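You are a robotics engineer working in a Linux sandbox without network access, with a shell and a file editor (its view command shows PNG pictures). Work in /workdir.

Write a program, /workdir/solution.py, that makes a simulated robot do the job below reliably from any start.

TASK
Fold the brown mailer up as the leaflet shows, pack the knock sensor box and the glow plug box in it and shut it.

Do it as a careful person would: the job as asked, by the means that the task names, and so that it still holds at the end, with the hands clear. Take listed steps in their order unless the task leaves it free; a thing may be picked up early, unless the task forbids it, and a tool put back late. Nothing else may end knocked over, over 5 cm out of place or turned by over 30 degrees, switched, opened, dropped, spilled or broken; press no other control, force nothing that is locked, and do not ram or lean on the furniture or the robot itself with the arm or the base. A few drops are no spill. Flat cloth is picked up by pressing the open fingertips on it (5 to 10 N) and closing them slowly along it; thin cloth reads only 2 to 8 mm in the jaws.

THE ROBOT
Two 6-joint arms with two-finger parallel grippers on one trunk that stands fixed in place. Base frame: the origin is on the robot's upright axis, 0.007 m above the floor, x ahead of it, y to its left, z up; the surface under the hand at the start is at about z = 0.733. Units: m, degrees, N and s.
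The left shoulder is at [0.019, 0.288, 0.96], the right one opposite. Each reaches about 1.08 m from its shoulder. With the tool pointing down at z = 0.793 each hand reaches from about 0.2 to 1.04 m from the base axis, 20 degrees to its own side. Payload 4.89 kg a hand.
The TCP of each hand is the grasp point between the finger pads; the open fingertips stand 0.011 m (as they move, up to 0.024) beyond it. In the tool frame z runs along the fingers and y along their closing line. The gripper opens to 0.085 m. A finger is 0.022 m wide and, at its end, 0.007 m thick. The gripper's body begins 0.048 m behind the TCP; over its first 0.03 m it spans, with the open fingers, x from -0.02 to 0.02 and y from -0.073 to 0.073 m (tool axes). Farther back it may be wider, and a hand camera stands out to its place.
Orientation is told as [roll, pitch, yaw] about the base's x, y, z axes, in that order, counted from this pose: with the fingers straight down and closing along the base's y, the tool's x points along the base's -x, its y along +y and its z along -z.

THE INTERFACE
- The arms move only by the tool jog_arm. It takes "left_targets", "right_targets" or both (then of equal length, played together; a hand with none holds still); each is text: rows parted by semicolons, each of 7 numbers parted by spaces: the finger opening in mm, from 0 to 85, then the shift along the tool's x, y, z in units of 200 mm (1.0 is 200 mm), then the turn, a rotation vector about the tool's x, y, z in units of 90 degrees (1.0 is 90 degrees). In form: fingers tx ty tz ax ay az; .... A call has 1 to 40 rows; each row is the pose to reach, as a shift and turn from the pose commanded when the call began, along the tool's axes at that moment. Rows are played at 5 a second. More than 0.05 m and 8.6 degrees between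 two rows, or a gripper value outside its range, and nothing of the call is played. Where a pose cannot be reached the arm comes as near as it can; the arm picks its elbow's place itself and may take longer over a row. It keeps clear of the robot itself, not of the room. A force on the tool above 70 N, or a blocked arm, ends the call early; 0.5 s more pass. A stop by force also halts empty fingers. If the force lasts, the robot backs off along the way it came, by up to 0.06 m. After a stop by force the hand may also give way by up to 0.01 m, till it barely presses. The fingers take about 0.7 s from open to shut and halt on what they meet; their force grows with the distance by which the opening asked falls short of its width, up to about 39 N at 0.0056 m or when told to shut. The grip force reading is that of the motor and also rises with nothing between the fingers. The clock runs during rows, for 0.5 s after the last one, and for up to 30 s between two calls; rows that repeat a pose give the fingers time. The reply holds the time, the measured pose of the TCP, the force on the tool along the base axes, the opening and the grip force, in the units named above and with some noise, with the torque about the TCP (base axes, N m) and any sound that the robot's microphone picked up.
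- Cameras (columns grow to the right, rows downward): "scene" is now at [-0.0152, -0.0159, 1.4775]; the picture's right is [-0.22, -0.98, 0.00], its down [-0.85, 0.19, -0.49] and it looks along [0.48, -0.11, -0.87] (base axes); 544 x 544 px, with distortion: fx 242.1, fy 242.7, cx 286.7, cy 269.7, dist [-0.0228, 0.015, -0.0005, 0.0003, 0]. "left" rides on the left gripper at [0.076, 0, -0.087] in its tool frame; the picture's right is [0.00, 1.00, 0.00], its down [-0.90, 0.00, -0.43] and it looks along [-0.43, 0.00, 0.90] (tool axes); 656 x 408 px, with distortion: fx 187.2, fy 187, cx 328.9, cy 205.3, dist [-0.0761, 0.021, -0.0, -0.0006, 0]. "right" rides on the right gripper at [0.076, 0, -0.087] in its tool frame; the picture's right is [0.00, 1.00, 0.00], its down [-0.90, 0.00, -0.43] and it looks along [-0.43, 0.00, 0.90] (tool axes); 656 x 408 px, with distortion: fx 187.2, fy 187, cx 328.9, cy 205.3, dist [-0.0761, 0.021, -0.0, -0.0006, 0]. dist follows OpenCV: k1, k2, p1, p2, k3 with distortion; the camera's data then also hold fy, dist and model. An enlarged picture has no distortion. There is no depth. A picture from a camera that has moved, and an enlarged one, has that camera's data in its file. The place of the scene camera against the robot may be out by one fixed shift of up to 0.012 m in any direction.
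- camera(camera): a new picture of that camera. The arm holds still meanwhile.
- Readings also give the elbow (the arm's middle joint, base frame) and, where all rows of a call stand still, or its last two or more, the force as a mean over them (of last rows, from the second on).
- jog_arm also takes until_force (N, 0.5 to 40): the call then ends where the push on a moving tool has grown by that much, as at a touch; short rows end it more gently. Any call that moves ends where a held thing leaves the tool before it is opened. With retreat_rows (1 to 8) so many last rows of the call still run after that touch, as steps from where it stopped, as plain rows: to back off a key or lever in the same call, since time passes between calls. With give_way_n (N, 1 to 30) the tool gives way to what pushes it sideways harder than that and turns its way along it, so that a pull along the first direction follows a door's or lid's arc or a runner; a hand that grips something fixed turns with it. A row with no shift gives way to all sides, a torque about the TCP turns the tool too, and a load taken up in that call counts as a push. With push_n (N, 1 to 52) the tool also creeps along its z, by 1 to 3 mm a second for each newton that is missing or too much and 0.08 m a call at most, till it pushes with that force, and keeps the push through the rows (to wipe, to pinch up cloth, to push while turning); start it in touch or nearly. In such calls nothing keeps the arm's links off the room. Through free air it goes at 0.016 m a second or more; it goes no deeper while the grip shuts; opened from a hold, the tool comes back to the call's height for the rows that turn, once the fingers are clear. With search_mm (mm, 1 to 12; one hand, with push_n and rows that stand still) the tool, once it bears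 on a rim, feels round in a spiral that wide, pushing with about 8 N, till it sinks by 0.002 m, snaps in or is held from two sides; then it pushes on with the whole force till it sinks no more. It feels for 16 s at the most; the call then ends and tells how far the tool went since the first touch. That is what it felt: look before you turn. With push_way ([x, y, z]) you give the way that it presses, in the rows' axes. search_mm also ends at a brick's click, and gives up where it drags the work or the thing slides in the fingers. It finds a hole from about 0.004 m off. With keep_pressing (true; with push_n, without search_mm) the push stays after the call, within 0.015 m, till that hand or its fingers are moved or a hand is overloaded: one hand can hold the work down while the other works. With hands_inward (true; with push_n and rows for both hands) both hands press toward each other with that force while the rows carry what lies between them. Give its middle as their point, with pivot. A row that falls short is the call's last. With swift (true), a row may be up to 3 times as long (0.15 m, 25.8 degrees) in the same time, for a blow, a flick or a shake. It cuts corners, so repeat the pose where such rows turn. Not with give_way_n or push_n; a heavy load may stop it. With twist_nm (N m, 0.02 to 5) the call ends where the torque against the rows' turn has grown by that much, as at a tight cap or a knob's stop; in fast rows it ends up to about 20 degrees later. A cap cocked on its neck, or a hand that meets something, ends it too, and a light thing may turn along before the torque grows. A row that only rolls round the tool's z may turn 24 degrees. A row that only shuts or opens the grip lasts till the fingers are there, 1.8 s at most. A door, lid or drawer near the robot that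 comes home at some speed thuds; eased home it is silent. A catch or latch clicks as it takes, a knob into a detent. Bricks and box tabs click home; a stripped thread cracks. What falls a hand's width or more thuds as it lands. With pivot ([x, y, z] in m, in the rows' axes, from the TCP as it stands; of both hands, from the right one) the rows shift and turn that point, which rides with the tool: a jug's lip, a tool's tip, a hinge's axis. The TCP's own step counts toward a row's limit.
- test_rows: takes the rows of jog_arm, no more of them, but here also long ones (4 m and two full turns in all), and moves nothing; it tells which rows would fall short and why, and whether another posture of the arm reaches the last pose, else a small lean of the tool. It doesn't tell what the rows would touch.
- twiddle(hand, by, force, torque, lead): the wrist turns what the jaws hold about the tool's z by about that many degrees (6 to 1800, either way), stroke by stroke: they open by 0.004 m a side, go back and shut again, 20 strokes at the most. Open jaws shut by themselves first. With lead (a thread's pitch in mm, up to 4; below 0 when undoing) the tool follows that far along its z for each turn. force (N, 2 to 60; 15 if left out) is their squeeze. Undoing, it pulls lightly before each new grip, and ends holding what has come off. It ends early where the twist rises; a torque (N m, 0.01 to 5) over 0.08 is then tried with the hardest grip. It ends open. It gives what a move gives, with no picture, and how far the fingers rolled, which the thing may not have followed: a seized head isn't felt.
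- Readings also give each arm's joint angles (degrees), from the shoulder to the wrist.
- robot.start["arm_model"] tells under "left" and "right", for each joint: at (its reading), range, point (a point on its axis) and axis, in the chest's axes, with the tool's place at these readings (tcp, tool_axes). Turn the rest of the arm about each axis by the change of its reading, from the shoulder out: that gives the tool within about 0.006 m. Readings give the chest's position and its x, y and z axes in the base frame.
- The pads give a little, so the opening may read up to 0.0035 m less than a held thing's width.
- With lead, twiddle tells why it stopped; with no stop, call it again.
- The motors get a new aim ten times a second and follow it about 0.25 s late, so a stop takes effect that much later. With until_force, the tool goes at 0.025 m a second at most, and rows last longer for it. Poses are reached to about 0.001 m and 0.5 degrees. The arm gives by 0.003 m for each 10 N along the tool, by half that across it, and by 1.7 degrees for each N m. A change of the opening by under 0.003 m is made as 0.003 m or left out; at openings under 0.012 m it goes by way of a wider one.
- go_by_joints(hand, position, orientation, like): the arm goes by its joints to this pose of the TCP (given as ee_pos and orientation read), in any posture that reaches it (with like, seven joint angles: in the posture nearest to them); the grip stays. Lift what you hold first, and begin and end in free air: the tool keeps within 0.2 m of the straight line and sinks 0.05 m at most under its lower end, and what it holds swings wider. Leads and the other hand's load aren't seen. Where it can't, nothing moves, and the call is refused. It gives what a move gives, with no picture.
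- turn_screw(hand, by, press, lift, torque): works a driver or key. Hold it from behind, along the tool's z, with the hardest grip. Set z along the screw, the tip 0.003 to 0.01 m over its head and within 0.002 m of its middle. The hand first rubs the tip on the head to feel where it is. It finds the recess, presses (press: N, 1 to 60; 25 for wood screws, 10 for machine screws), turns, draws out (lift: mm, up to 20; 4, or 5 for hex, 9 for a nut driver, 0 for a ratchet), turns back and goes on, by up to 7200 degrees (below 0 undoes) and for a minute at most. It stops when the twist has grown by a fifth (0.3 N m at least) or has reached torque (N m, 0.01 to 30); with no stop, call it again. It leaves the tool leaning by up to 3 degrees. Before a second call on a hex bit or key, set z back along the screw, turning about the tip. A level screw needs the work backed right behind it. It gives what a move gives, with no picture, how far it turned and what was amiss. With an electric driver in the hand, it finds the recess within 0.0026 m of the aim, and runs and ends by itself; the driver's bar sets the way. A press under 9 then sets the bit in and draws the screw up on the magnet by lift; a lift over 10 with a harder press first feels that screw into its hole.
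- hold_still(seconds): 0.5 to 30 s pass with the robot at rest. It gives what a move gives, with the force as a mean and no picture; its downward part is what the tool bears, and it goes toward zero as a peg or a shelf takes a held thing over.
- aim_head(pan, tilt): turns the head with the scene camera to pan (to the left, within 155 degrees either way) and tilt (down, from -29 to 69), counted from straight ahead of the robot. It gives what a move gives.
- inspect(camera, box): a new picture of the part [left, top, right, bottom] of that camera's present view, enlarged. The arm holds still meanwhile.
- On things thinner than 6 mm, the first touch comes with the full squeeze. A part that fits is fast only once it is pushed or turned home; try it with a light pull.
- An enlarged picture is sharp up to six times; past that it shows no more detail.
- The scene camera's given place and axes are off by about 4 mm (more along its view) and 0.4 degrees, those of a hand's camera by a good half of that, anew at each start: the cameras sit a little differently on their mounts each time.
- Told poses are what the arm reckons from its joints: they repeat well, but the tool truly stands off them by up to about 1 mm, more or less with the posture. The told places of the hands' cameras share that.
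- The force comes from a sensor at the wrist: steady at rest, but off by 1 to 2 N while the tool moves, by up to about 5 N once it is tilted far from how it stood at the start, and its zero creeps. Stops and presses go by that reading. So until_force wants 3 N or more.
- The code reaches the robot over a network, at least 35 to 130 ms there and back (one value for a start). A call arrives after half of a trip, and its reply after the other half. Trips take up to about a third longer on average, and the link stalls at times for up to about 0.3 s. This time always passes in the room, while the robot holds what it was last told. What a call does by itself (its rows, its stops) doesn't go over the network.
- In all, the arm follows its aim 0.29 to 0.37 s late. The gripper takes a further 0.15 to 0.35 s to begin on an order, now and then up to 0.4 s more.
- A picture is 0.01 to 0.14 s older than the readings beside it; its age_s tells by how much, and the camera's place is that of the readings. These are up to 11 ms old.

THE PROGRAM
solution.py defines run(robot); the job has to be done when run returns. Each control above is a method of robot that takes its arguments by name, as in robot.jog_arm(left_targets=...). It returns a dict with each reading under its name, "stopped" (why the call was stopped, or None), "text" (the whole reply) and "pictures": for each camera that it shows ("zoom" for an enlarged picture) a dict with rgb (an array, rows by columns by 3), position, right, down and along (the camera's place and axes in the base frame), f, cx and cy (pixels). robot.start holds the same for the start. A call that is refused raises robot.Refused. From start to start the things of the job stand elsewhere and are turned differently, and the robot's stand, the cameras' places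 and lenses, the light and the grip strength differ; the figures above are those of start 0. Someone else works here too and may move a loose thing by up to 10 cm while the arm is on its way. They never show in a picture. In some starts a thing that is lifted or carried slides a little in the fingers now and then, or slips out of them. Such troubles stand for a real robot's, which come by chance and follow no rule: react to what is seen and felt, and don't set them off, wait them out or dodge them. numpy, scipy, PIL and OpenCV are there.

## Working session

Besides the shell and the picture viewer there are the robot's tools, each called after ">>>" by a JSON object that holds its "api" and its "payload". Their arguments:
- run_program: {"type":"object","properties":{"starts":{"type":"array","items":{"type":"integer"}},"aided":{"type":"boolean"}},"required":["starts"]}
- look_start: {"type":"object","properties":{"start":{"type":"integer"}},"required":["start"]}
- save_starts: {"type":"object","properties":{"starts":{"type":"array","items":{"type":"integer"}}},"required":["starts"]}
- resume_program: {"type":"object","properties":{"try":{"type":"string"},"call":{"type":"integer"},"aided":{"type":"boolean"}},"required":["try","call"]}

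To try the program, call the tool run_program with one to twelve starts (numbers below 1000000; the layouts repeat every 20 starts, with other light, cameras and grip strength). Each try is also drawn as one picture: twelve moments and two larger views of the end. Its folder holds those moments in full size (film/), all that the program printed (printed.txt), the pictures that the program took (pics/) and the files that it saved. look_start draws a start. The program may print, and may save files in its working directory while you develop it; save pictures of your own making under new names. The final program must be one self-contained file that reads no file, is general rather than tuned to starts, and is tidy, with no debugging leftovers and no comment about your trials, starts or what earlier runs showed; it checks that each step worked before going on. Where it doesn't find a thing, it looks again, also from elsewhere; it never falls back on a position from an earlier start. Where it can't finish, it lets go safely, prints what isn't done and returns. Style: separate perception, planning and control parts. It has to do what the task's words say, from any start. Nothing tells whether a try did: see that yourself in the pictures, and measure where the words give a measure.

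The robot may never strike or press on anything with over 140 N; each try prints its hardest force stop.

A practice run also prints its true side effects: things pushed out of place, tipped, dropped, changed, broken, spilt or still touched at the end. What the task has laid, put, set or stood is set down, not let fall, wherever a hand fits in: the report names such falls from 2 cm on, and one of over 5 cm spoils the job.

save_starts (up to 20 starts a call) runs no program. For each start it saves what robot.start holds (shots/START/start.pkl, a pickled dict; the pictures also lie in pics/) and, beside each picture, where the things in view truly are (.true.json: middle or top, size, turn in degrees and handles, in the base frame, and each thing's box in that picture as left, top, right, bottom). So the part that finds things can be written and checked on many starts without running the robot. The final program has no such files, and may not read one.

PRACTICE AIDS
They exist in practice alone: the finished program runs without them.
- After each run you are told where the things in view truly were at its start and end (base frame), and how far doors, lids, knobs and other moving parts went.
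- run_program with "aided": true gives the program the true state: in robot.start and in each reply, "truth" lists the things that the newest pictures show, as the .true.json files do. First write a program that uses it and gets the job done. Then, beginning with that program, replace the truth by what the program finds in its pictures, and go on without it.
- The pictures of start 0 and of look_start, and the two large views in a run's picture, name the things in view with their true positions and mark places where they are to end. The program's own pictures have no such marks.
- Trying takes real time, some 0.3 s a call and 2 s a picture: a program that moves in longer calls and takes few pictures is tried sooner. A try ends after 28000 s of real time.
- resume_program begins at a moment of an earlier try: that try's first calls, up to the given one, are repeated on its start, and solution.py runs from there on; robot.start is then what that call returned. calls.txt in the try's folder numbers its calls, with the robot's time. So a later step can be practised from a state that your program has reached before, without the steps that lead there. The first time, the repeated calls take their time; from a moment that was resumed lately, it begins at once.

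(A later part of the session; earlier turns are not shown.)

```bash
cd /workdir && cat src/e_job.py
```

```text
# =============================================================================================
# Control: the steps of the job
# =============================================================================================

BENCH_LEVEL = 735     # a first guess; the true level is found by touch
SET_TIME = 6          # seconds for which a crease is held over-bent, so that it springs back less
TRIES = 4

# folds: the angles at which a step leaves its panels, once they have sprung back.
Step = namedtuple("Step", "what action folds", defaults=[{}])


class Job:
    """Carries the steps out and checks each one."""

    def __init__(self, robot):
        self.arms = Arms(robot)
        self.eyes = Eyes(self.arms)
        self.mailer = self.bench = None
        self.holds, self.unpacked = {}, list(CARTONS)

    def steps(self):
        def both(name, angle):
            return {f"{hand} {name}": angle for hand in HANDS}

        yield Step("find the blank", self.survey)
        yield Step("find the bench's height", self.feel_bench)
        yield Step("lay the blank square", self.lay_square)
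        yield Step("lift the front wall", self.lift_front, {"front wall": 44})
        yield Step("fold the front wall up", self.fold_front, {"front wall": 95, **both("front ear", -44)})
        yield Step("lift the tuck", self.lift_tuck, {"tuck": 44})
        yield Step("lift the back wall", self.lift_back, {"back wall": 48, "tuck": 41, "lid": 0})
        yield Step("fold the back wall up", self.fold_back, {"back wall": 93, "lid": -40, "tuck": 35, **both("back ear", -44)})
        yield Step("make room for the sides", self.lay_square)
        for hand in ("right", "left"):
            for end, name in ((-1, f"{hand} front ear"), (1, f"{hand} back ear")):
                yield Step(f"fold the {name} in", partial(self.fold_ear, hand, end), {name: 86})
        for hand in HANDS:
            outer, rim, inner = (f"{hand} {name}" for name in ("outer wall", "rim", "inner wall"))
            yield Step(f"lift the {inner}", partial(self.lift_inner, hand), {inner: 34})
            yield Step(f"lift the {outer}", partial(self.lift_outer, hand), {outer: 47, inner: 27})
            yield Step(f"roll the {inner} over", partial(self.roll_side, hand), {outer: 90, rim: 92, inner: 88})
        for carton in CARTONS:
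            yield Step(f"pack the {carton.name}", partial(self.pack, carton))
        for hand in ("right", "left"):
            yield Step(f"fold the {hand} wing in", partial(self.fold_wing, hand), {f"{hand} wing": 100})
        yield Step("fold the tuck", self.fold_tuck, {"lid": -15, "tuck": 58})
        yield Step("shut the lid", self.shut_lid)

    def carry_out(self, step):
        for attempt in range(TRIES):
            try:
                if attempt and step.folds and not self.holds:
                    self.lay_square()
                step.action()
                self.stand_by()
                before = {name: self.mailer.folds.get(name, 0) for name in step.folds}
                self.look(self.mailer.folded(step.folds), before)
                finished = True
            except Trouble as trouble:
                print(f"Trying to {step.what}: {trouble}.")
                self.let_go()
                if self.mailer:
                    self.look(self.mailer, step.folds)
                finished = bool(step.folds)
            if finished and all(abs(self.mailer.folds[name] - angle) < 22 for name, angle in step.folds.items()):
                return
        raise Trouble(f"{TRIES} tries to {step.what} failed")

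    # ---- What the steps share ----

    def look(self, expected=None, other_folds=None):
        arguments = expected or self.mailer, other_folds or {}
        try:
            self.mailer = self.eyes.follow(*arguments)
        except Trouble:
            self.let_go()
            self.park()
            self.mailer = self.eyes.follow(*arguments)

    def check_unmoved(self, frame):
        self.look()
        if self.mailer.frame.apart(frame) > 10:
            raise Trouble("the mailer has moved")

    def go(self, hand, *path, limit=None, **options):
        """Moves one hand; with a limit, it must not end up pushing harder than that."""
        touched = self.arms.move({hand: path}, **options)
        if limit and np.linalg.norm(self.arms.push(hand)) > limit:
            raise Trouble(f"the {hand} hand is caught")
        return touched

    def park(self):
        self.arms.move({hand: [pose] for hand, pose in PARKED.items()})

    def stand_by(self):
        """Takes the hands that hold nothing up and aside."""
        paths = {}
        for hand in set(HANDS) - set(self.holds):
            here, there = self.arms.aim[hand], standby(self.mailer.frame, hand)
            if np.linalg.norm(here.tcp - there.tcp) > 25:
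                paths[hand] = [here.raised(max(0, there.tcp[2] - here.tcp[2] - 60)), there]
        if paths:
            self.arms.move(paths)

    def let_go(self):
        """Frees both hands, wherever they are."""
        self.holds = {}
        if not self.mailer:
            return
        for hand in sorted(HANDS, key=lambda hand: -self.arms.pose(hand).tcp[2]):
            here = self.arms.pose(hand)
            here = here.opened(min(85, here.gap + 25) if here.gap > 1 else 0)
            if np.linalg.norm(here.tcp - standby(self.mailer.frame, hand).tcp) > 25:
                try:
                    self.go(hand, *[here] * 5, here.drawn_back(70), step=20)
                except Trouble as trouble:
                    print(f"Letting go: {trouble}.")
        self.stand_by()

    def hold(self, worker, kind):
        """Has the other hand press the mailer down; returns the poses for the worker."""
        side = Side(self.mailer, worker)
        if self.holds.get(side.holder) != kind:
            for hand in HANDS:
                if hand == side.holder or kind != "on the rim":
                    self.release(hand)
            pose = side.at(*HOLDS[kind])
            self.go(side.holder, pose.raised(135 - side.place_of(pose)[2]))
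            if not self.holds:
                self.check_unmoved(side.mailer.frame)
            self.arms.press({side.holder: pose})
            self.holds[side.holder] = kind
            self.check_unmoved(side.mailer.frame)
        return Side(self.mailer, worker)

    def release(self, hand):
        kind = self.holds.pop(hand, None)
        if kind:
            here = self.arms.pose(hand).opened(70 if kind == "by the tuck" else 0)
            self.go(hand, *[here] * (5 if here.gap else 1), here.raised(3), here.drawn_back(120), step=25)
            self.go(hand, standby(self.mailer.frame, hand))
        if kind == "by the tuck":
            self.look(self.mailer.folded({"lid": -20, "tuck": 25}), {"lid": 0, "tuck": 0})

    def pinch(self, hand, *path, step=10):
        self.go(hand, *path, step=step, wait=4)
        self.check_pinch(hand)

    def check_pinch(self, hand):
        if not 1 < self.arms.pose(hand).gap < 7:
            raise Trouble(f"the {hand} hand has no card between its fingers")

    # ---- Finding the blank and laying it square ----

    def correct(self, shift):
        self.eyes.offset = self.eyes.offset + shift
        self.mailer = self.mailer._replace(frame=self.mailer.frame.shifted(shift))

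    def survey(self):
        """Finds the blank, and corrects the head's camera by two opposite views from a hand."""
        self.park()
        self.mailer = seen = self.eyes.find_blank(BENCH_LEVEL)
        middle = seen.frame.to_base(MIDDLE)
        hand = nearer_hand(middle)
        above = Pose(vec(min(middle[0], 720), middle[1], middle[2] + 280), tool(180), 85)
        middles = []
        for camera in (90, 270):
            self.go(hand, above, above._replace(axes=tool(camera)), wait=2)
            mailer, share = fit_mailer(self.eyes.from_hand(hand), seen, free_height=True)
            if share < 0.7:
                raise Trouble("the blank is not where it was")
            middles.append(mailer.frame.to_base(MIDDLE))
        self.stand_by()
        self.look()
        if self.mailer.frame.apart(seen.frame) > 2:
            raise Trouble("the blank has moved")
        self.correct(np.mean(middles, axis=0) - middle)

    def feel_bench(self):
        spot = self.mailer.frame.to_base((0, 20, CARD))
        hand, touch = nearer_hand(spot), fingertip_on(spot)
        self.go(hand, touch.raised(60))
        self.arms.press({hand: touch})
        self.correct((self.arms.pose(hand).tcp[2] - touch.tcp[2] + 0.3) * EZ)

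    def find_carton(self, carton):
        frame = self.eyes.find_carton(carton, self.mailer.frame.to_base(MIDDLE))
        for shift in (vec(0, 0, 0), vec(-130, 0, 120)):
            if not frame:
                self.arms.move({hand: [pose.shifted(shift)] for hand, pose in PARKED.items()})
                frame = self.eyes.find_carton(carton, self.mailer.frame.to_base(MIDDLE))
        if not frame:
            raise Trouble(f"the {carton.name} is not to be seen")
        return frame

    def lay_square(self):
        """Slides the mailer to a good site with two fingertips, after setting aside any box in the way."""
        for _ in range(12):
            if not self.bench:
                self.park()
            cartons = {carton: self.find_carton(carton) for carton in self.unpacked}
            if not self.bench:
                self.bench = Bench(self.eyes.overview(self.mailer.frame.origin[2]), self.mailer, cartons)
            site = choose_site(self.mailer, self.bench)
            if self.set_aside(cartons, site or self.mailer.frame):
                self.look()
            if not site or not self.slide(site):
                break
        if abs(wrap(self.mailer.frame.yaw + 90)) > 20:
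            raise Trouble("the mailer does not lie square")

    def set_aside(self, cartons, site):
        """Moves the boxes that are in the way; tells whether there were any."""
        clearance, moved = work_clearance(self.mailer, site, self.bench), False
        for carton, frame in cartons.items():
            if self.bench.grid.read(clearance, frame.to_base(footprint(carton))).min() <= 0:
                side = Side(Mailer(site, {}), "right" if site.to_local(frame.origin)[0] > 0 else "left")
                taken = [cartons[each].origin for each in cartons if each != carton]
                spot = free_spot(carton, frame, side.worker, self.bench, clearance, taken)
                if spot:
                    self.carry(side, carton, frame, side.round_carton(carton, spot, 0))
                    self.stand_by()
                    cartons[carton], moved = spot, True
        return moved

    def slide(self, site):
        """One stroke toward the site; False if there is no room for the fingers."""
        start = self.mailer.frame
        frames = [frame for frame in slide_frames(start, site, 1.1) if abs(frame.yaw - start.yaw) <= 60]
        paths = plan_slide(self.mailer, frames, self.bench)
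        if not paths:
            return False
        self.arms.move({hand: [path[0].raised(110)] for hand, path in paths.items()})
        self.check_unmoved(start)
        self.arms.press({hand: path[0] for hand, path in paths.items()})
        self.check_unmoved(start)
        self.arms.move(paths, step=5, until_force=25)
        reached = np.argmin(sum(np.linalg.norm([pose.tcp for pose in path] - self.arms.pose(hand).tcp, axis=1)
                                for hand, path in paths.items()))
        self.mailer = self.mailer._replace(frame=frames[round(reached / 1.1)])
        self.arms.move({hand: [self.arms.pose(hand).opened(0).raised(20)] for hand in HANDS}, step=10)
        self.stand_by()
        self.look()
        return True

    # ---- The boxes ----

    def pick(self, side, carton, frame):
        """Grips a box across its width; returns the pose of the grip."""
        for _ in range(TRIES):
            self.go(side.worker, side.round_carton(carton, frame, carton.width + 25).raised(110))
            expected, frame = frame, self.eyes.carton_at(carton, frame.origin)
            if not frame or frame.apart(expected, 0) < 8:
                break
        if not frame:
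            raise Trouble(f"the {carton.name} is not where it was")
        grip = side.round_carton(carton, frame, carton.width + 25)
        self.go(side.worker, grip.raised(20))
        if self.go(side.worker, grip, step=5, until_force=8):
            raise Trouble(f"a finger came down on the {carton.name}")
        for width in (carton.width, carton.height):
            self.go(side.worker, grip.opened(width - 3), wait=5)
            if abs(self.arms.pose(side.worker).gap - width) < 2:
                return grip.opened(width - 3)
        raise Trouble(f"the {carton.name} is not between the fingers")

    def carry(self, side, carton, frame, goal):
        hand = side.worker
        self.stand_by()
        grip = self.pick(side, carton, frame)
        goal = goal.opened(grip.gap)
        for pose in side.carry_route(grip, goal):
            self.go(hand, pose, step=25, limit=12)
            if self.arms.pose(hand).gap < grip.gap + 1:
                raise Trouble(f"the {carton.name} slipped out")
        self.go(hand, goal, step=4, until_force=5)
        free = self.arms.aim[hand].opened(grip.gap + 8)
        self.go(hand, *[free] * 5, free.raised(110), step=20)

    def is_packed(self, carton, view):
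        floor = self.mailer.frame.origin[2] + CARD
        places = [self.mailer.frame.to_local(place) for _, place in ink_patches(view, carton, floor)]
        return any(abs(x) < 75 and abs(y) < 55 for x, y, _ in places)

    def pack(self, carton):
        self.unpacked = [each for each in self.unpacked if each != carton]
        for hand in HANDS:
            self.release(hand)
        self.look()
        frame = self.eyes.find_carton(carton, self.mailer.frame.origin)
        if not frame or abs(self.mailer.frame.to_local(frame.origin)).max() < HALF_X:
            self.go("right", Side(self.mailer, "right").in_berth(carton, 85).raised(150), wait=1)
            if self.is_packed(carton, self.eyes.from_hand("right")):
                return
            self.stand_by()
            frame = self.find_carton(carton)
        side = Side(self.mailer, "right" if self.mailer.frame.to_local(frame.origin)[0] > 0 else "left")
        self.carry(side, carton, frame, side.in_berth(carton, 0))
        if not self.is_packed(carton, self.eyes.from_hand(side.worker)):
            raise Trouble(f"the {carton.name} is not to be seen in the mailer")

    # ---- The front and back walls ----

    def lift_edge(self, side, edge):
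        hand, end = side.worker, edge.crease + edge.length * edge.outward

        def finger(tip, push=(0, 0, 0)):
            return side.at(tip, edge.axes, 0, edge.finger_edge, push)

        beside = finger(end + 9 * edge.outward, -4 * EZ)
        self.go(hand, beside.raised(75), beside.raised(8), wait=1, limit=12)
        unloaded = self.arms.push(hand)[2]
        self.go(hand, beside, step=5, wait=2, limit=25)
        felt = side.place_of(self.arms.pose(hand), edge.finger_edge)
        end[2] = felt[2] + 0.8 if self.arms.push(hand)[2] < unloaded - 2 else 1.5
        self.go(hand, finger(end + 9 * edge.outward), finger(end, -10 * edge.outward), step=5, wait=2)
        felt = side.place_of(self.arms.pose(hand), edge.finger_edge)
        arc = side.edge_arc(edge, end + ((felt - end) @ edge.outward - edge.length) * edge.outward)
        self.go(hand, *arc, arc[-1], arc[-1], side.moved(arc[-1], 30 * edge.outward + 14 * EZ))

    def lift_front(self):
        self.lift_edge(self.hold("right", "for the front"), FRONT_EDGE)

    def fold_front(self):
        side = self.hold("right", "for the front")
        on_wall = side.on_front_wall
        before = side.moved(on_wall(0, 68), 20 * EZ)
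        self.go(side.worker, before.raised(70), before, limit=15)
        self.go(side.worker, on_wall(60, 30), on_wall(80, 45), *map(on_wall, range(90, 141, 10)),
                on_wall(150, push=(0, 4, -11)), on_wall(166, push=(0, 3, -18)), step=12)
        self.arms.rest(SET_TIME)
        self.go(side.worker, *map(on_wall, range(150, 69, -20)), on_wall(70).raised(40), step=20)

    def hold_for_back(self):
        worker = "left" if beyond_reach("right", self.mailer.frame.to_base((0, 330, 0))) else "right"
        return self.hold(worker, "for the back")

    def lift_tuck(self):
        self.lift_edge(self.hold_for_back(), TUCK_EDGE)

    def lift_back(self):
        side = self.hold_for_back()
        hand, wall = side.worker, self.mailer.folds.get("back wall", 0)
        astride = side.moved(side.round_tuck(wall, 90, 60), 21 * EY)
        self.go(hand, astride.raised(60), wait=1)
        self.pinch(hand, astride, side.round_tuck(wall, 90, 30), side.round_tuck(wall, 90))
        self.go(hand, *[side.round_tuck(angle, 90 + 0.4 * angle) for angle in np.linspace(wall, 100, 11)], step=20)
        self.check_pinch(hand)
        self.arms.rest(3)
        free = side.round_tuck(55, 95, 50)
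        self.go(hand, *[side.round_tuck(angle, angle + 40) for angle in (85, 70, 55)], free, free, free,
                free.opened(85).drawn_back(60))

    def fold_back(self):
        """Over-bends the back wall by the wings of the lid, which meanwhile bends the other way."""
        side = self.hold_for_back()
        path = side.gather_wing()
        self.go(side.worker, path[0], wait=1)
        self.go(side.worker, *path[1:], step=20, wait=1)
        self.pinch(side.worker, path[-1].opened(0), step=20)
        height = side.place_of(self.arms.pose(side.worker))[2] - TOP

        def wing(hand, wall, lid, push=0, gap=0):
            return Side(self.mailer, hand).round_wing(height, wall, lid, push, gap)

        def bend(hands, *shapes, **options):
            self.arms.move({hand: [wing(hand, *shape) for shape in shapes] for hand in hands}, **options)

        bend([side.worker], (92, -8, 8), (95, -16, 10), (100, -28, 12), (110, -38, 12), (120, -42, 12), step=8, turn=3, wait=2)
        self.check_pinch(side.worker)
        self.release(side.holder)
        astride = wing(side.holder, 120, -42, 0, 50)
        self.go(side.holder, astride.drawn_back(50), wait=1)
        self.pinch(side.holder, astride, wing(side.holder, 120, -42), step=20)
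        bend(HANDS, (130, -48, 8), (140, -55, 9), (150, -63, 12), (160, -72, 18), (170, -80, 24), step=8)
        self.arms.rest(SET_TIME)
        bend(HANDS, (150, -66, 3), (130, -54, 3), (110, -44, 2), (97, -38, 2), step=20)
        free = {hand: wing(hand, 97, -38, 0, 50) for hand in HANDS}
        self.arms.move({hand: [pose] * 4 + [pose.drawn_back(50)] for hand, pose in free.items()})

    # ---- The ears and the side walls ----

    def fold_ear(self, hand, end):
        side = self.hold(hand, "between the walls")
        on_ear = partial(side.on_ear, end)
        behind = side.moved(on_ear(-56), 3 * end * EY)
        self.go(hand, side.moved(behind, (40, 0, 110)), side.moved(behind, (40, 0, 20)), behind, limit=14)
        for last in (0, 50, 100, 150):
            self.go(hand, *map(on_ear, range(last - 50, last + 1, 10)), step=10, wait=1, limit=16)
        self.arms.rest(SET_TIME - 1)
        self.go(hand, *map(on_ear, range(135, 59, -15)), side.moved(on_ear(60), (50, 0, 80)))

    def lift_inner(self, hand):
        self.lift_edge(self.hold(hand, "between the walls"), SIDE_EDGE)

    def lift_outer(self, hand):
        side = self.hold(hand, "between the walls")
        grip, wall = side.round_inner_wall, self.mailer.folds.get(f"{hand} outer wall", 0)
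        astride = side.moved(grip(wall, 70), (28, 0, -5.5))
        self.go(hand, astride.raised(60), wait=1)
        self.pinch(hand, astride, grip(wall, 30), grip(wall))
        self.go(hand, *map(grip, np.linspace(wall, 90, 12)))
        self.check_pinch(hand)
        self.arms.rest(3)
        free = grip(45, 50)
        self.go(hand, grip(75), grip(60), grip(45), free, free, free, free.raised(50))

    def roll_side(self, hand):
        """Sweeps the inner wall over the ears, then presses the rim down till the tabs click into the base."""
        side = self.hold(hand, "between the walls")
        astride, seating = side.astride_side, side.seating_side
        if self.mailer.folds[f"{hand} inner wall"] < 50:
            self.go(hand, astride(190, 140), astride(190, 85), limit=12)
            self.go(hand, astride(140, 95), astride(100, 105), astride(70, 105), astride(52, 92), astride(42, 72),
                    astride(40, 52, 54), step=10, wait=1, limit=20)
        else:
            self.go(hand, astride(52, 140, 85), astride(52, 40, 85), limit=12)
            self.go(hand, astride(18, 34, 73), step=10, wait=1, limit=20)
        self.mailer = self.mailer.folded({f"{hand} outer wall": 51, f"{hand} rim": 30, f"{hand} inner wall": 75})
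        self.go(hand, astride(44, 36, 46), astride(60, 29, 30), astride(69, 28, 21), step=3, wait=1)
        self.go(hand, astride(69, 30, 21, 35), turn=6, wait=1)
        self.go(hand, seating(17, 0), seating(17, 38), step=3, wait=8)
        for gap in (8.5, 7.5, 9, 6.5, 8):
            self.go(hand, seating(17, 0), wait=3)
            self.go(hand, seating(gap, 0), wait=8)
            self.go(hand, seating(gap, 48), step=3, wait=5)
            if "click" in self.arms.heard:
                break
        self.go(hand, seating(14, 0), wait=2)
        self.go(hand, seating(14, 40), step=5, wait=3)
        self.go(hand, seating(14, -10), *[astride(55, 22, 60, 35)] * 4, astride(55, 110, 60, 35))

    # ---- The lid ----

    def hold_tuck(self, worker):
        """Has the other hand hold the lid upright by its tuck; returns the poses for the worker."""
        holder = other(worker)
        if self.holds.get(holder) != "by the tuck":
            self.hold(holder, "on the rim")
            side = Side(self.mailer, worker)
            path = side.gather_tuck()
            self.go(holder, self.arms.aim[holder].raised(70), path[0].raised(100), path[0], limit=12)
            self.pinch(holder, *path, side.holding_tuck(90, 90), step=15)
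            self.go(holder, side.holding_tuck(90, 90)._replace(push=-15 * EZ), wait=2)
            self.holds[holder] = "by the tuck"
            self.mailer = self.mailer.folded({"lid": 0, "tuck": 0})
            self.release(worker)
        return Side(self.mailer, worker)

    def fold_wing(self, hand):
        side = self.hold_tuck(hand)
        on_wing = side.on_wing
        self.go(hand, side.moved(on_wing(-20), (60, 0, 0)), on_wing(-20), limit=12)
        for last in (30, 80, 130):
            self.go(hand, *map(on_wing, range(last - 40, last + 1, 10)), step=10, wait=1, limit=20)
        self.go(hand, *map(on_wing, range(140, 171, 10)), on_wing(172, 4 * EY))
        self.arms.rest(SET_TIME)
        self.go(hand, *map(on_wing, range(150, 74, -15)), side.moved(on_wing(75), (70, 0, 30)))

    def fold_tuck(self):
        self.hold_tuck("left")
        self.hold("right", "on the rim")
        tuck = Side(self.mailer, "left").holding_tuck
        self.go("right", tuck(90, 90), tuck(80, 105), tuck(65, 115), tuck(50, 125), tuck(35, 140), step=12, turn=6)
        self.check_pinch("right")
        self.arms.rest(3)
        self.go("right", tuck(50, 140), tuck(65, 140), tuck(80, 145), tuck(90, 148), step=12, turn=6, wait=2)
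        free = tuck(80, 140, 70)
        self.go("right", tuck(80, 140), free, free, free, free.drawn_back(70))
        del self.holds["right"]

    def shut_lid(self):
        hand = nearer_hand(self.mailer.frame.origin)
        self.release(hand)
        side = self.hold(hand, "on the rim")
        self.go(hand, side.at((200, 60, 260), ACROSS), side.at((0, 140, 260), ACROSS), side.at((0, 140, 145), ACROSS), limit=12)
        self.go(hand, *[side.on_lid(opening, 27) for opening in range(90, 19, -10)], step=12, limit=25)
        self.arms.rest(3)
        self.go(hand, *[side.on_lid(opening, 27) for opening in range(30, 61, 10)], side.on_lid(60, 27).raised(45), step=15)
        self.mailer = self.mailer.folded({"lid": 42})
        above = side.astride_tuck(50, 45)
        self.go(hand, above.raised(55), above.raised(55), above.raised(15), step=15, wait=1)
        self.go(hand, side.astride_tuck(50, 50), side.astride_tuck(44, 58), step=5, wait=1, limit=12)
        self.go(hand, *[side.astride_tuck(42, tuck) for tuck in (60, 70, 80, 90, 100, 108)], step=4, wait=3)
        self.go(hand, *[side.astride_tuck(opening, 108) for opening in (36, 30, 25)], step=4, wait=2, limit=25)
        self.go(hand, side.on_lid(25, 42, -15, 70), side.on_lid(22, 35, 0, 70), step=4, wait=1)
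        self.go(hand, *[side.on_lid(opening, 30, 0, 70) for opening in (15, 8, 3)], step=4, wait=1, limit=25)
        home = side.on_lid(0, 30, 0, 70)
        self.go(hand, home._replace(push=-8 * EZ), step=2, wait=2)
        self.arms.rest(SET_TIME)
        self.go(hand, home.raised(5), home.raised(100), step=15)
        self.mailer = self.mailer.folded({"lid": 90, "tuck": 90, "left wing": 90, "right wing": 90})
        self.release(side.holder)
        self.go(hand, side.at((190, 0, 130), leaning(30, 0)), wait=2)
        view = self.eyes.from_hand(hand)
        seen, _ = fit_mailer(view, scan_folds(view, self.mailer, {"lid": 42, "tuck": 58}), {"lid": 15, "tuck": 15})
        self.mailer = self.mailer.folded(seen.folds)
        if seen.folds["lid"] < 82:
            raise Trouble("the lid stands open")


def run(robot):
    job = Job(robot)
    steps = list(job.steps())
    try:
        while steps:
            job.carry_out(steps[0])
            del steps[0]
        print("The mailer is folded, packed and shut.")
    except Trouble as trouble:
        print(f"Stopped: {trouble}. Not done: {'; '.join(step.what for step in steps)}.")
    try:
        job.let_go()
        job.park()
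    except Trouble as trouble:
        print(f"The hands are not parked: {trouble}.")
```

```bash
cd /workdir && cat src/c_planning.py
```

```text
# =============================================================================================
# Planning: where things go, and the hands' poses for each fold
# =============================================================================================

ARM_FEET = {"left": vec(60, 420), "right": vec(60, -420)}
REACH = 900                                 # of a downward tool on the bench, from the arm's foot
NEAREST_SITE = 452                          # nearer, an arm that leans over the mailer's front meets the trunk
PARKED = {hand: Pose(vec(430, 0.95 * foot[1], 1080), tool(180), 0) for hand, foot in ARM_FEET.items()}
ALONG, ACROSS = tool(-90), tool(0)          # fingers closing along the mailer's X, and along its Y
FINGER_END = np.vstack([prism(rectangle(-11, 11, -6.5, 6.5), 0, 0), prism(rectangle(-6.5, 6.5, -13, 13), -6, -6)])

# The bench that the card and the fingers need, in the mailer's frame.
TRAY_ROOM = [rectangle(-252, 252, -72, 72), rectangle(-175, 175, -150, 140)]
BLANK_ROOM = TRAY_ROOM + [rectangle(-146, 146, 120, 240), rectangle(-87, 87, 240, 320)]

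# How the other hand presses the mailer to the bench: arguments of Side.at.
HOLDS = {
    "for the front": ((-20, 45, 3), tool(150, 30, 150), 0, (11, 0), (0, -7, -42)),
    "for the back": ((-35, -14, 3.5), tool(-90, 30, 192), 0, (0, 6.5), (0, 7, -45)),
    "between the walls": ((-46, 0, 3), tool(180, 15, 180), 0, (11, 0), (7, 0, -45)),
    "on the rim": ((-83, -40, 67), rot(EY, -10) @ tool(180, 28, -90), 0, (-11, -6.5), (0, 0, -25)),
}

# Where a fingertip may press to slide the mailer, on the right half of the flat blank.
SLIDE_SPOTS = (("inner wall", 189, 0), ("outer wall", 125, 0), ("rim", 154, -15), ("front ear", 110, -85),
               ("front wall", 45, -88), ("wing", 102, 185), ("lid", 45, 175), ("tuck", 35, 257))

# Panels that are lifted off the bench by pressing a fingertip against their cut edge.
Edge = namedtuple("Edge", "crease outward length axes finger_edge end push")
FRONT_EDGE = Edge(vec(30, -HALF_Y, 1.3), -EY, WALL, tool(-90, 3.5, -90), (-11, 0), 90, 13)
TUCK_EDGE = Edge(vec(0, HALF_Y + WALL + LID, 1.3), EY, TUCK, tool(-90, 3.5, 90), (11, 0), 90, 13)
SIDE_EDGE = Edge(vec(HALF_X + WALL + RIM / 2, 0, 1.3), EX, INNER + RIM / 2, tool(0, 3.5, 0), (-11, 0), 80, 11)

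# The fingertips' Y and Z and the hand's lean toward the lid as each box is set into the mailer.
BERTHS = {KNOCK_SENSOR_BOX: (15, 20, -12), GLOW_PLUG_BOX: (-23, 26, 5)}


def other(hand):
    return HANDS[1 - HANDS.index(hand)]


def nearer_hand(point):
    return "left" if point[1] > 0 else "right"


def beyond_reach(hand, points):
    return np.maximum(np.linalg.norm(points[..., :2] - ARM_FEET[hand], axis=-1) - REACH, 0)


def standby(frame, hand):
    """A pose beside the mailer that leaves the head's view of it free."""
    return Pose(frame.origin + (-20, 260 * np.sign(ARM_FEET[hand][1]), 215), tool(180), 0)


def fingertip_on(point, turn=0):
    axes = tool(180 + turn, 6, 180 + turn)
    return Pose(point - axes @ (11, 0, tip_length(0)), axes, 0, -12 * EZ)


def choose_site(mailer, bench):
    """Where to fold: square to the robot, on the bench, in reach and with elbow room. None if here will do."""
    def lack(raster, site, points, wanted):
        return max(0, wanted - bench.grid.read(raster, site.to_base(prism(points, 0, 0))).min())

    def cost(site):
        from_trunk = site.origin[0] - NEAREST_SITE - 0.25 * abs(site.origin[1])
        needs = (lack(bench.inside, site, PANELS["base"].outline + [(-200, 0), (200, 0)], 10)
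                 + lack(bench.room, site, [(-40, 230), (40, 230), (-250, 130), (250, 130), (300, 0)], 0))
        if mailer.lid_lies_flat():
            needs += (lack(bench.room, site, [(-40, 332), (40, 332)], 0)
                      + min(beyond_reach(hand, site.to_base((0, 316, 0))) for hand in HANDS))
        else:
            needs += 2 * max(0, -from_trunk)
        elbow_room = lack(bench.inside, site, [(-370, 60)], 0) + lack(bench.room, site, [(330, 100)], 80)
        return 8 * needs + elbow_room + abs(from_trunk - 30) + 6 * abs(wrap(site.yaw + 90))

    here = mailer.frame
    sites = (Frame((x, y, here.origin[2]), yaw)
             for x in range(355, 700, 5) for y in range(-160, 161, 20) for yaw in (-96, -90, -84))
    best = min(sites, key=lambda site: cost(site) + 0.1 * site.apart(here))
    return best if cost(here) > cost(best) + 45 else None


def slide_frames(start, end, overshoot=1):
    """The frames that the blank passes as it slides and turns about its middle."""
    turn, frames = wrap(end.yaw - start.yaw), []
    for share in np.linspace(0, overshoot, int(start.apart(end, 200) / 15) + 2):
        yaw = start.yaw + share * turn
        middle = (1 - share) * start.to_base(MIDDLE) + share * end.to_base(MIDDLE)
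        frames.append(Frame(middle - rot(EZ, yaw) @ MIDDLE, yaw))
    return frames


def slide_spots(mailer):
    """The places on the card that are level and borne by the bench or by a finished wall."""
    spots, places = [], mailer.places()
    for side, s in zip(HANDS, (-1, 1)):
        for name, x, y in SLIDE_SPOTS:
            name = name if name in PANELS else f"{side} {name}"
            point, facing = mailer.point(name, s * x, y), places[name][0][2, 2]
            if facing > 0.97 and point[2] < 12:
                spots.append((s * x, y, CARD))
            elif facing < -0.9 and name.endswith("rim"):
                spots.append((s * EAR_X, y, TOP + CARD / 2))
    return np.reshape(spots, (-1, 3))


def plan_slide(mailer, frames, bench):
    """Paths for two fingertips that press on the card, far apart, and lead it through these frames, or None."""
    tracks = np.array([frame.to_base(slide_spots(mailer)) for frame in frames])
    firm = (bench.grid.read(bench.inside, tracks) > 25) & (tracks[..., 0] > 290)
    left, right = (np.flatnonzero((firm & (beyond_reach(hand, tracks) == 0)).all(0)) for hand in HANDS)
    width, pair = max((((tracks[:, a, 1] - tracks[:, b, 1]).min(), (a, b)) for a in left for b in right), default=(0, 0))
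    if width < 160:
        return None
    midway = frames[len(frames) // 2].yaw
    return {hand: [fingertip_on(point, frame.yaw - midway) for point, frame in zip(tracks[:, spot], frames)]
            for hand, spot in zip(HANDS, pair)}


def work_clearance(mailer, site, bench):
    """How far each place on the bench is from the mailer's way to the site and from the work there."""
    grid = bench.grid
    way = grid.fill([corners for frame in slide_frames(mailer.frame, site)
                     for corners in mailer._replace(frame=frame).corners()])
    rooms = BLANK_ROOM if mailer.lid_lies_flat() else TRAY_ROOM
    work = grid.fill([site.to_base(prism(room, 0, 0)) for room in rooms])
    return np.minimum(grid.distance_to(way) - 8, grid.distance_to(work))


def footprint(carton):
    return np.array([(x, y, 0) for x in np.linspace(-0.5, 0.5, 5) * carton.length
                     for y in vec(-0.5, 0.5) * carton.width])


def free_spot(carton, frame, hand, bench, clearance, taken):
    """The nearest frame for a box that is clear of the work and of the taken places, or None."""
    grid = bench.grid
    places = grid.points(frame.origin[2])[::3, ::3].reshape(-1, 3)
    usable = (grid.read(bench.room, places) > 80) & (places[:, 0] > 300) & (beyond_reach(hand, places) == 0)
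    for place in taken:
        usable &= np.linalg.norm(places - place, axis=1) > 140
    places, spots = places[usable], []
    for turn in range(-90, 90, 15):
        outlines = places[:, None] + footprint(carton) @ rot(EZ, frame.yaw + turn).T
        fits = ((grid.read(clearance, outlines) > 22) & (grid.read(bench.inside, outlines) > 12)).all(1)
        spots += [(np.linalg.norm(place - frame.origin) + 0.3 * abs(turn), *place, turn) for place in places[fits]]
    return Frame(min(spots)[1:4], frame.yaw + min(spots)[4]) if spots else None


def leaning(x, y):
    """Tool axes with the camera toward the robot and the body leaning by these angles along X and Y."""
    return tool(-90, np.hypot(x, y), bearing(x, y))


class Side:
    """Poses for a working hand and a holding hand. They are written for work from the mailer's
    right side and are mirrored when the left hand works."""

    def __init__(self, mailer, worker):
        self.mailer, self.worker, self.holder = mailer, worker, other(worker)
        self.sign = 1 if worker == "right" else -1
        self.origin, self.axes = mailer.frame.origin, mailer.frame.axes * (self.sign, 1, 1)

    def at(self, tip, axes, gap=0, edge=(0, 0), push=(0, 0, 0)):
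        """The pose that puts a point of the fingers' end (edge, in tool axes) at tip."""
        tcp = vec(*tip) - axes @ vec(*edge, tip_length(gap))
        return Pose(self.origin + self.axes @ tcp, self.axes @ axes * (1, self.sign, 1), gap, self.axes @ push)

    def moved(self, pose, shift):
        return pose.shifted(self.axes @ shift)

    def place_of(self, pose, edge=(0, 0)):
        return (pose.tip((edge[0], self.sign * edge[1])) - self.origin) @ self.axes

    def against(self, point, normal, axes, push=(0, 0, 0)):
        """Shut fingers touching an upright panel at this point, from the side that the normal points to."""
        corners = FINGER_END @ axes.T
        tip = point - corners[:, 2].min() * EZ + (CARD / 2 - (corners @ normal).min()) * normal
        return self.at(tip, axes, push=push)

    def edge_arc(self, edge, crease):
        """Carries a cut edge up round its crease, pressing toward the crease for friction."""
        path = []
        for angle in np.r_[0, 2, 4, 7, 10:edge.end + 1:5]:
            radial, tangent = cos(angle) * edge.outward + sin(angle) * EZ, cos(angle) * EZ - sin(angle) * edge.outward
            push = (np.interp(angle, [0, 12, 30, 90], [0, 250, 250, 150]) / edge.length * tangent
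                    - np.interp(angle, [30, 90], [edge.push, 8]) * radial)
            path.append(self.at(crease + edge.length * radial, edge.axes, 0, edge.finger_edge, push))
        return path

    def on_front_wall(self, angle, height=52, push=(0, 0, 0)):
        tip = FRONT_EDGE.crease + rot(EX, -angle) @ (0, -height, -CARD / 2)
        return self.at(tip, FRONT_EDGE.axes, 0, FRONT_EDGE.finger_edge, push)

    def round_tuck(self, wall, slope, gap=0):
        """Fingers round the tuck, which stands at this slope, with the back wall and the lid in line."""
        tip = vec(-10, HALF_Y, CARD / 2) + rot(EX, wall) @ (0, WALL + LID, 0) + rot(EX, slope) @ (0, 22, 0)
        return self.at(tip, tool(0, 90 - slope, 90), gap)

    def round_wing(self, height, wall, lid, push, gap):
        """Fingers round the wing, their tips so far along the lid, with the back wall and the lid at these angles."""
        tip = vec(107, HALF_Y, CARD / 2) + rot(EX, wall) @ (0, WALL, 0) + rot(EX, wall + lid) @ (0, height, 0)
        return self.at(tip, tool(0, 90 - wall - lid, 90), gap, push=-push * EZ)

    def gather_wing(self):
        """Open fingers come down over the sloping lid's wing and bring it upright."""
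        _, y, z = self.mailer.point("lid", 0, HALF_Y + WALL + 94)
        places = ((y - 11, z + 50, 85), (y - 11, z - 30, 85), (90, 110, 85), (HALF_Y, 126, 30))
        return [self.at((107, y, z), ACROSS, gap) for y, z, gap in places]

    def on_ear(self, end, angle):
        """A fingertip low on the outer face of the front (end -1) or back (end 1) ear."""
        first = (47, 40, 9) if end > 0 else (35, 35, 0)
        axes = leaning(np.interp(angle, [-40, 0, 50, 110, 150], [*first[:2], 35, 35, 25]),
                       np.interp(angle, [40, 150], [first[2], -8 * end]))
        crease, radial = vec(EAR_X, end * HALF_Y, 6.5), vec(cos(angle), -end * sin(angle), 0)
        if angle < 0:
            return self.against(crease + EAR * radial - 5.5 * EX, end * EY, axes)
        radius = np.interp(angle, [10, 60, 150], [47, 40, 36])
        return self.against(crease + radius * radial, vec(sin(angle), end * cos(angle), 0), axes)

    def round_inner_wall(self, outer, gap=0):
        """Fingers round the upright inner wall, with the outer wall at this angle."""
        return self.at((HALF_X + 66 * cos(outer), 0, 33.5 + 66 * sin(outer)), ALONG, gap)

    def astride_side(self, x, z, gap=56, lean=0, push=0):
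        """Fingers astride the side wall, the inner one at x, the hand leaning toward the robot."""
        return self.at((x + gap / 2, 15, z), tool(-90, lean, -90), gap, push=-push * EZ)

    def seating_side(self, gap, push):
        """The palm on the rim and the fingers low on both faces of the doubled side wall."""
        return self.astride_side(89.5 - max(gap, 9) / 2 - gap / 2, 15, gap, 35, push)

    def round_carton(self, carton, frame, gap):
        turn = self.sign * (frame.yaw - self.mailer.frame.yaw)
        tip = (frame.origin - self.origin) @ self.axes + (carton.height - 8) * EZ
        return self.at(tip, tool(wrap(turn + 45, 180) - 45), gap)

    def in_berth(self, carton, gap):
        y, z, lean = BERTHS[carton]
        return self.at((0, y, z), tool(0, lean, 90), gap)

    def carry_route(self, start, end):
        """Low over the bench, along a lane beside the mailer, and over its wall if the end lies inside."""
        def beside(pose, x, z):
            place = self.place_of(pose)
            return self.moved(pose, (x - place[0], 0, z - place[2]))

        inside = self.place_of(end)[0] < HALF_X and abs(self.place_of(end)[1]) < HALF_Y
        last = [beside(end, 152, 100), beside(end, 0, 100), end.raised(25)] if inside else [end.raised(28)]
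        return [start.raised(28), beside(start, 225, 42), beside(end, 225, 42), *last]

    def holding_tuck(self, lid, slope, gap=0, height=26):
        """The holder's fingers round the tuck; the lid's and the tuck's slopes are counted from behind."""
        tip = vec(-30, 58, TOP) + rot(EX, lid) @ (0, LID, 0) + rot(EX, slope) @ (0, height, 0)
        return self.at(tip, rot(EX, slope - 90) @ tool(180, 28, 180), gap)

    def gather_tuck(self):
        """The holder's open fingers come down over the sloping lid's tuck and draw it upright."""
        _, y, z = self.mailer.point("lid", 0, HALF_Y + WALL + LID)
        places = ((y + 15, z + 13, 85), (32, 195, 85), (50, 200, 30))
        return [self.at((-30, y, z), tool(180, 28, 180), gap) for y, z, gap in places]

    def on_wing(self, angle, push=(0, 0, 0)):
        axes = leaning(np.interp(angle, [0, 50], [30, 35]), np.interp(angle, [40, 165], [6, -18]))
        point = vec(WING_X, 58, 125) + np.interp(angle, [0, 60, 150], [42, 40, 38]) * vec(cos(angle), -sin(angle), 0)
        return self.against(point, vec(sin(angle), cos(angle), 0), axes, push)

    def on_lid(self, opening, behind, lean=0, gap=0):
        """The rear finger on the lid, which stands open by this angle, so far behind its front crease."""
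        tip = vec(0, 58, TOP) + rot(EX, -opening) @ (0, behind - LID, CARD / 2)
        return self.at(tip, tool(0, lean, 90), gap, (0, -gap / 2) if gap else (0, 6.5))

    def astride_tuck(self, opening, tuck):
        """The rear finger on the lid and the front finger on the tuck, folded by this angle."""
        ahead, below = 42 + 38 * cos(tuck) + CARD / 2 * sin(tuck), 38 * sin(tuck) + CARD / 2 * (1 - cos(tuck))
        return self.on_lid(opening, 42, opening - bearing(ahead, below), np.hypot(ahead, below))
```

```bash
cd /workdir && cat src/a_geometry.py src/d_arms.py
```

```text
"""Fold the brown mailer, pack the knock sensor box and the glow plug box in it and shut it.

Lengths are in mm, angles in degrees, forces in N. The mailer's frame lies on the bench under
the middle of its base: X toward its right wall, Y toward its lid, Z up.
"""
import re
from collections import namedtuple
from functools import partial

import cv2
import numpy as np
from scipy import ndimage
from scipy.optimize import least_squares, minimize
from scipy.spatial import ConvexHull
from scipy.spatial.transform import Rotation

# =============================================================================================
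# Geometry: frames, the robot, the mailer and the boxes
# =============================================================================================

HANDS = ("left", "right")
EX, EY, EZ = np.eye(3)


class Trouble(Exception):
    """A step did not work."""


def vec(*values):
    return np.array(values, float)


def sin(angle):
    return np.sin(np.radians(angle))


def cos(angle):
    return np.cos(np.radians(angle))


def bearing(x, y):
    return float(np.degrees(np.arctan2(y, x)))


def wrap(angle, period=360):
    return (angle + period / 2) % period - period / 2


def rot(axis, angle):
    return cv2.Rodrigues(np.radians(angle) * np.asarray(axis, float))[0]


def rectangle(x0, x1, y0, y1):
    return [(x0, y0), (x1, y0), (x1, y1), (x0, y1)]


def prism(outline, bottom, top):
    return np.array([(x, y, z) for z in (bottom, top) for x, y in outline], float)


class Frame:
    """An upright frame in the robot's base frame."""

    def __init__(self, origin, yaw):
        self.origin, self.yaw, self.axes = vec(*origin), yaw, rot(EZ, yaw)

    def to_base(self, points):
        return self.origin + np.asarray(points, float) @ self.axes.T

    def to_local(self, points):
        return (np.asarray(points, float) - self.origin) @ self.axes

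    def shifted(self, shift):
        return Frame(self.origin + shift, self.yaw)

    def apart(self, other, radius=100):
        """About how far a point at this radius moves from one frame to the other."""
        turn = np.radians(abs(wrap(other.yaw - self.yaw)))
        return np.linalg.norm((other.origin - self.origin)[:2]) + radius * turn


class Pose(namedtuple("Pose", "tcp axes gap push", defaults=[np.zeros(3)])):
    """A hand's place and tool axes in the base frame, its fingers' opening and the force that it exerts."""

    def shifted(self, shift):
        return Pose(self.tcp + shift, self.axes, self.gap)

    def raised(self, height):
        return self.shifted(height * EZ)

    def drawn_back(self, distance):
        return self.shifted(-distance * self.axes[:, 2])

    def opened(self, gap):
        return self._replace(gap=gap)

    def tip(self, edge=(0, 0)):
        return self.tcp + self.axes @ vec(*edge, tip_length(self.gap))


def tip_length(gap):
    """How far the fingertips stand beyond the TCP."""
    return np.sqrt(57.49 ** 2 - (gap / 2 - 5.7) ** 2) - 33


def tool(camera, lean=0, toward=0):
    """Axes of a downward tool with its camera at one bearing, its body leaning toward another."""
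    return rot((-sin(toward), cos(toward), 0), lean) @ rot(EZ, camera - 180) @ np.diag([-1.0, 1, -1])


def joint_axes(model, angles):
    """Points (m, from the chest) and directions of an arm's joint axes, and its TCP."""
    turn, shift, points, axes = np.eye(3), np.zeros(3), [], []
    for point, axis, at, angle in zip(model["point"], model["axis"], model["at"], angles):
        points.append(turn @ point + shift)
        axes.append(turn @ axis)
        step = rot(axes[-1], angle - at)
        turn, shift = step @ turn, step @ (shift - points[-1]) + points[-1]
    return np.array(points), np.array(axes), turn @ model["tcp"] + shift


CARD = 3.0                        # thickness; the creases lie in its middle
HALF_X, HALF_Y = 88.2, 56.5       # the base, crease to crease
WALL, RIM, INNER = 63.0, 6.8, 61.5
EAR_X, EAR = 84.8, 52.5
LID, TUCK = 109.4, 56.6
WING_X = 77.1
TOP = WALL + CARD / 2             # height of the creases at the top of the walls
MIDDLE = vec(0, 80, 0)            # of the flat blank

Panel = namedtuple("Panel", "parent crease outward outline")


def cut_panels():
    """The panels of the flat blank, each after the one that it hangs on."""
    lid, tuck = HALF_Y + WALL, HALF_Y + WALL + LID
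    rim, inner = HALF_X + WALL, HALF_X + WALL + RIM
    corner = [(52 + 20 * cos(a), tuck + TUCK - 20 + 20 * sin(a)) for a in (0, 30, 60, 90)]
    panels = {
        "base": Panel(None, (0, 0), (1, 0), rectangle(-HALF_X, HALF_X, -HALF_Y, HALF_Y)),
        "front wall": Panel("base", (0, -HALF_Y), (0, -1), rectangle(-EAR_X, EAR_X, -lid, -HALF_Y)),
        "back wall": Panel("base", (0, HALF_Y), (0, 1), rectangle(-EAR_X, EAR_X, HALF_Y, lid)),
        "lid": Panel("back wall", (0, lid), (0, 1), rectangle(-WING_X, WING_X, lid, tuck)),
        "tuck": Panel("lid", (0, tuck), (0, 1),
                      [(-72, tuck), (72, tuck)] + corner + [(-x, y) for x, y in corner[::-1]]),
    }
    ear = [(0, 3), (EAR, 3), (EAR, 46.5), (26, 61), (0, 61)]
    wing = [(0, 4), (10, 6), (24, 13), (37, 26), (54, 48), (54, 84), (0, 102)]
    for side, s in zip(HANDS, (-1, 1)):
        for name, parent, x, outline in (
                ("front ear", "front wall", EAR_X, [(EAR_X + w, -HALF_Y - h) for w, h in ear]),
                ("back ear", "back wall", EAR_X, [(EAR_X + w, HALF_Y + h) for w, h in ear]),
                ("wing", "lid", WING_X, [(WING_X + w, lid + h) for w, h in wing]),
                ("outer wall", "base", HALF_X, rectangle(HALF_X, rim, -57, 57)),
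                ("rim", side + " outer wall", rim, rectangle(rim, inner, -53, 53)),
                ("inner wall", side + " rim", inner,
                 [(inner, -53), (inner + INNER, -50.5), (inner + INNER, 50.5), (inner, 53)])):
            panels[f"{side} {name}"] = Panel(parent, (s * x, 0), (s, 0), [(s * u, v) for u, v in outline])
    return panels


PANELS = cut_panels()
PRISMS = {name: prism(panel.outline, 0, CARD) for name, panel in PANELS.items()}


class Mailer(namedtuple("Mailer", "frame folds")):
    """Where the mailer lies and how far each panel is folded from flat."""

    def folded(self, folds):
        return Mailer(self.frame, {**self.folds, **folds})

    def lid_lies_flat(self):
        return self.folds.get("back wall", 0) < 70

    def places(self):
        """For each panel, the turn and shift that take it from the flat blank to where it is folded."""
        places = {None: (np.eye(3), np.zeros(3))}
        for name, panel in PANELS.items():
            axes, origin = places[panel.parent]
            crease = vec(*panel.crease, CARD / 2)
            turn = rot((panel.outward[1], -panel.outward[0], 0), self.folds.get(name, 0))
            places[name] = axes @ turn, origin + axes @ (crease - turn @ crease)
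        return places

    def point(self, name, x, y):
        """Where a point of the flat blank has gone, in the mailer's frame."""
        axes, origin = self.places()[name]
        return origin + axes @ (x, y, CARD / 2)

    def corners(self):
        """The corners of every panel in the base frame."""
        places = self.places()
        return [self.frame.to_base(PRISMS[name] @ places[name][0].T + places[name][1]) for name in PANELS]


class Carton(namedtuple("Carton", "name length width height hue")):
    """A box to be packed."""

    def corners(self, frame):
        x, y = self.length / 2, self.width / 2
        return frame.to_base(prism(rectangle(-x, x, -y, y), 0, self.height))


KNOCK_SENSOR_BOX = Carton("knock sensor box", 85, 45, 18, 178)
GLOW_PLUG_BOX = Carton("glow plug box", 105, 24, 21, 358)
CARTONS = (KNOCK_SENSOR_BOX, GLOW_PLUG_BOX)


# =============================================================================================
# Control: the arms
# =============================================================================================

def rows_through(start, paths, step, turn):
    """Splits the hands' paths, which are run side by side, into rows of at most this step and turn."""
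    rows = []
    for index in range(max(map(len, paths.values()))):
        end = {hand: path[min(index, len(path) - 1)] for hand, path in paths.items()}
        spins = {hand: Rotation.from_matrix(start[hand].axes.T @ end[hand].axes).as_rotvec(degrees=True) for hand in end}
        count = max(max(np.linalg.norm(end[hand].tcp - start[hand].tcp) / step, np.linalg.norm(spins[hand]) / turn)
                    for hand in end)
        for share in np.linspace(0, 1, max(1, int(np.ceil(count - 1e-6))) + 1)[1:]:
            rows.append({hand: Pose(start[hand].tcp + share * (end[hand].tcp - start[hand].tcp),
                                    start[hand].axes @ rot(spins[hand], share),
                                    start[hand].gap + share * (end[hand].gap - start[hand].gap)) for hand in end})
        start = end
    return rows


class Arms:
    """Moves the hands along paths of poses and keeps the latest readings."""

    JOINT_GIVE = np.diag([0.47, 0.43, 0, 0.28, 0.07, -0.37, 0])     # mm per N and square metre of lever
    TOOL_GIVE = 0.27                                                # mm per N

    def __init__(self, robot):
        self.robot, self.reading, self.heard = robot, robot.start, ""
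        self.model = robot.start["arm_model"]
        self.aim = {hand: self.pose(hand) for hand in HANDS}

    def call(self, control, **arguments):
        try:
            reply = getattr(self.robot, control)(**arguments)
        except self.robot.Refused as refusal:
            raise Trouble(f"{control} was refused: {refusal}") from refusal
        if "left_ee_pos" in reply:
            self.reading = reply
        self.heard += " ".join(re.findall("^heard.*", reply["text"], re.MULTILINE))
        return reply

    def pose(self, hand):
        turn = Rotation.from_euler("xyz", self.reading[hand + "_orientation"], degrees=True)
        return Pose(1000 * vec(*self.reading[hand + "_ee_pos"]), turn.as_matrix() @ tool(180),
                    1000 * self.reading[hand + "_finger_gap"])

    def push(self, hand):
        """The force that the hand exerts."""
        return -vec(*self.reading.get(hand + "_mean force", self.reading[hand + "_wrist_force"]))

    def joints(self, hand):
        return joint_axes(self.model[hand], self.reading[hand + "_joint angles"])

    def spheres(self):
        covers = []
        for hand in HANDS:
            points, axes, _ = self.joints(hand)
            covers.append(arm_spheres(1000 * (points + self.reading["chest position"]), axes, self.pose(hand)))
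        return np.vstack(covers)

    def give(self, hand, push):
        """How far the aim has to lie beyond the hand for it to push like this."""
        points, axes, tcp = self.joints(hand)
        levers = np.cross(axes, tcp - points)
        return levers.T @ self.JOINT_GIVE @ levers @ push + self.TOOL_GIVE * push

    def targets(self, rows):
        def line(aim, row):
            spin = Rotation.from_matrix(aim.axes.T @ row.axes).as_rotvec(degrees=True)
            numbers = np.clip(row.gap, 0, 85), *(row.tcp - aim.tcp) @ aim.axes / 200, *spin / 90
            return " ".join(f"{number:.5f}" for number in numbers)

        return {hand + "_targets": ";".join(line(self.aim[hand], row[hand]) for row in rows) for hand in rows[0]}

    def play(self, rows, options):
        """Plays rows till they end or the robot stops; returns its report and the rows that are left."""
        for first in range(0, len(rows), 40):
            reply = self.call("jog_arm", **self.targets(rows[first:first + 40]), **options)
            if reply["stopped"] or "out of reach" in reply["text"]:
                number = re.search(r"row (\d+)", reply["text"])
                played = min(first + (int(number.group(1)) if number else 0), len(rows) - 1)
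                left = [{**self.aim, **row} for row in rows[played:]]
                self.aim = {hand: self.pose(hand).opened(left[0][hand].gap) for hand in HANDS}
                return reply["stopped"] or "a pose is out of reach", left
            self.aim.update(rows[first:first + 40][-1])
        return "", []

    def move(self, paths, step=40, turn=8, wait=0, **options):
        """Runs a path for each hand named, then waits so many rows. True if a touch or a slip cut it short."""
        aims = {hand: [pose.shifted(self.give(hand, pose.push)) for pose in path] for hand, path in paths.items()}
        pressing = {hand: [self.aim[hand]] for hand in HANDS if hand not in paths and self.push(hand)[2] < -8}
        rows, self.heard = rows_through(self.aim, aims, step, turn), ""
        report, rows = self.play(rows + rows[-1:] * wait, options)
        for _ in range(5):
            # Card that turns between the fingers is reported as having left them.
            if "left the tool" in report and "click" not in self.heard:
                rest = {hand: [row[hand] for row in rows] for hand in HANDS}
                report, rows = self.play(rows_through(self.aim, rest, 40, 8), options)
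        if "as much as was asked" in report or "left the tool" in report:
            if pressing:
                self.play(rows_through(self.aim, pressing, 40, 8), {})
            return True
        if report:
            raise Trouble(report)
        for hand in HANDS:
            off = np.linalg.norm(self.pose(hand).tcp - self.aim[hand].tcp)
            if np.linalg.norm(self.push(hand)) < 3.5 and off > (0.7 if wait or hand not in paths else 2.2):
                self.aim[hand] = self.pose(hand).opened(self.aim[hand].gap)
        return False

    def press(self, poses):
        """Sets the hands down from just above these poses and trims their push by the wrist sensors."""
        self.move({hand: [pose.raised(8)] for hand, pose in poses.items()}, step=25)
        wanted = {hand: pose.push + self.push(hand) for hand, pose in poses.items()}
        if max(np.linalg.norm(self.push(hand)) for hand in poses) > 8:
            raise Trouble("a hand met something on its way down")
        self.move({hand: [pose.raised(0), pose] for hand, pose in poses.items()}, step=8, wait=2)
        for _ in range(5):
            lack = {hand: wanted[hand] - self.push(hand) for hand in poses}
            if max(abs(force[2]) for force in lack.values()) < 3:
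                return
            self.move({hand: [self.aim[hand]._replace(push=1.1 * np.clip(force, -12, 12))]
                       for hand, force in lack.items()}, wait=2)
        raise Trouble("a hand found nothing to press on")

    def rest(self, seconds):
        self.call("hold_still", seconds=seconds)
```

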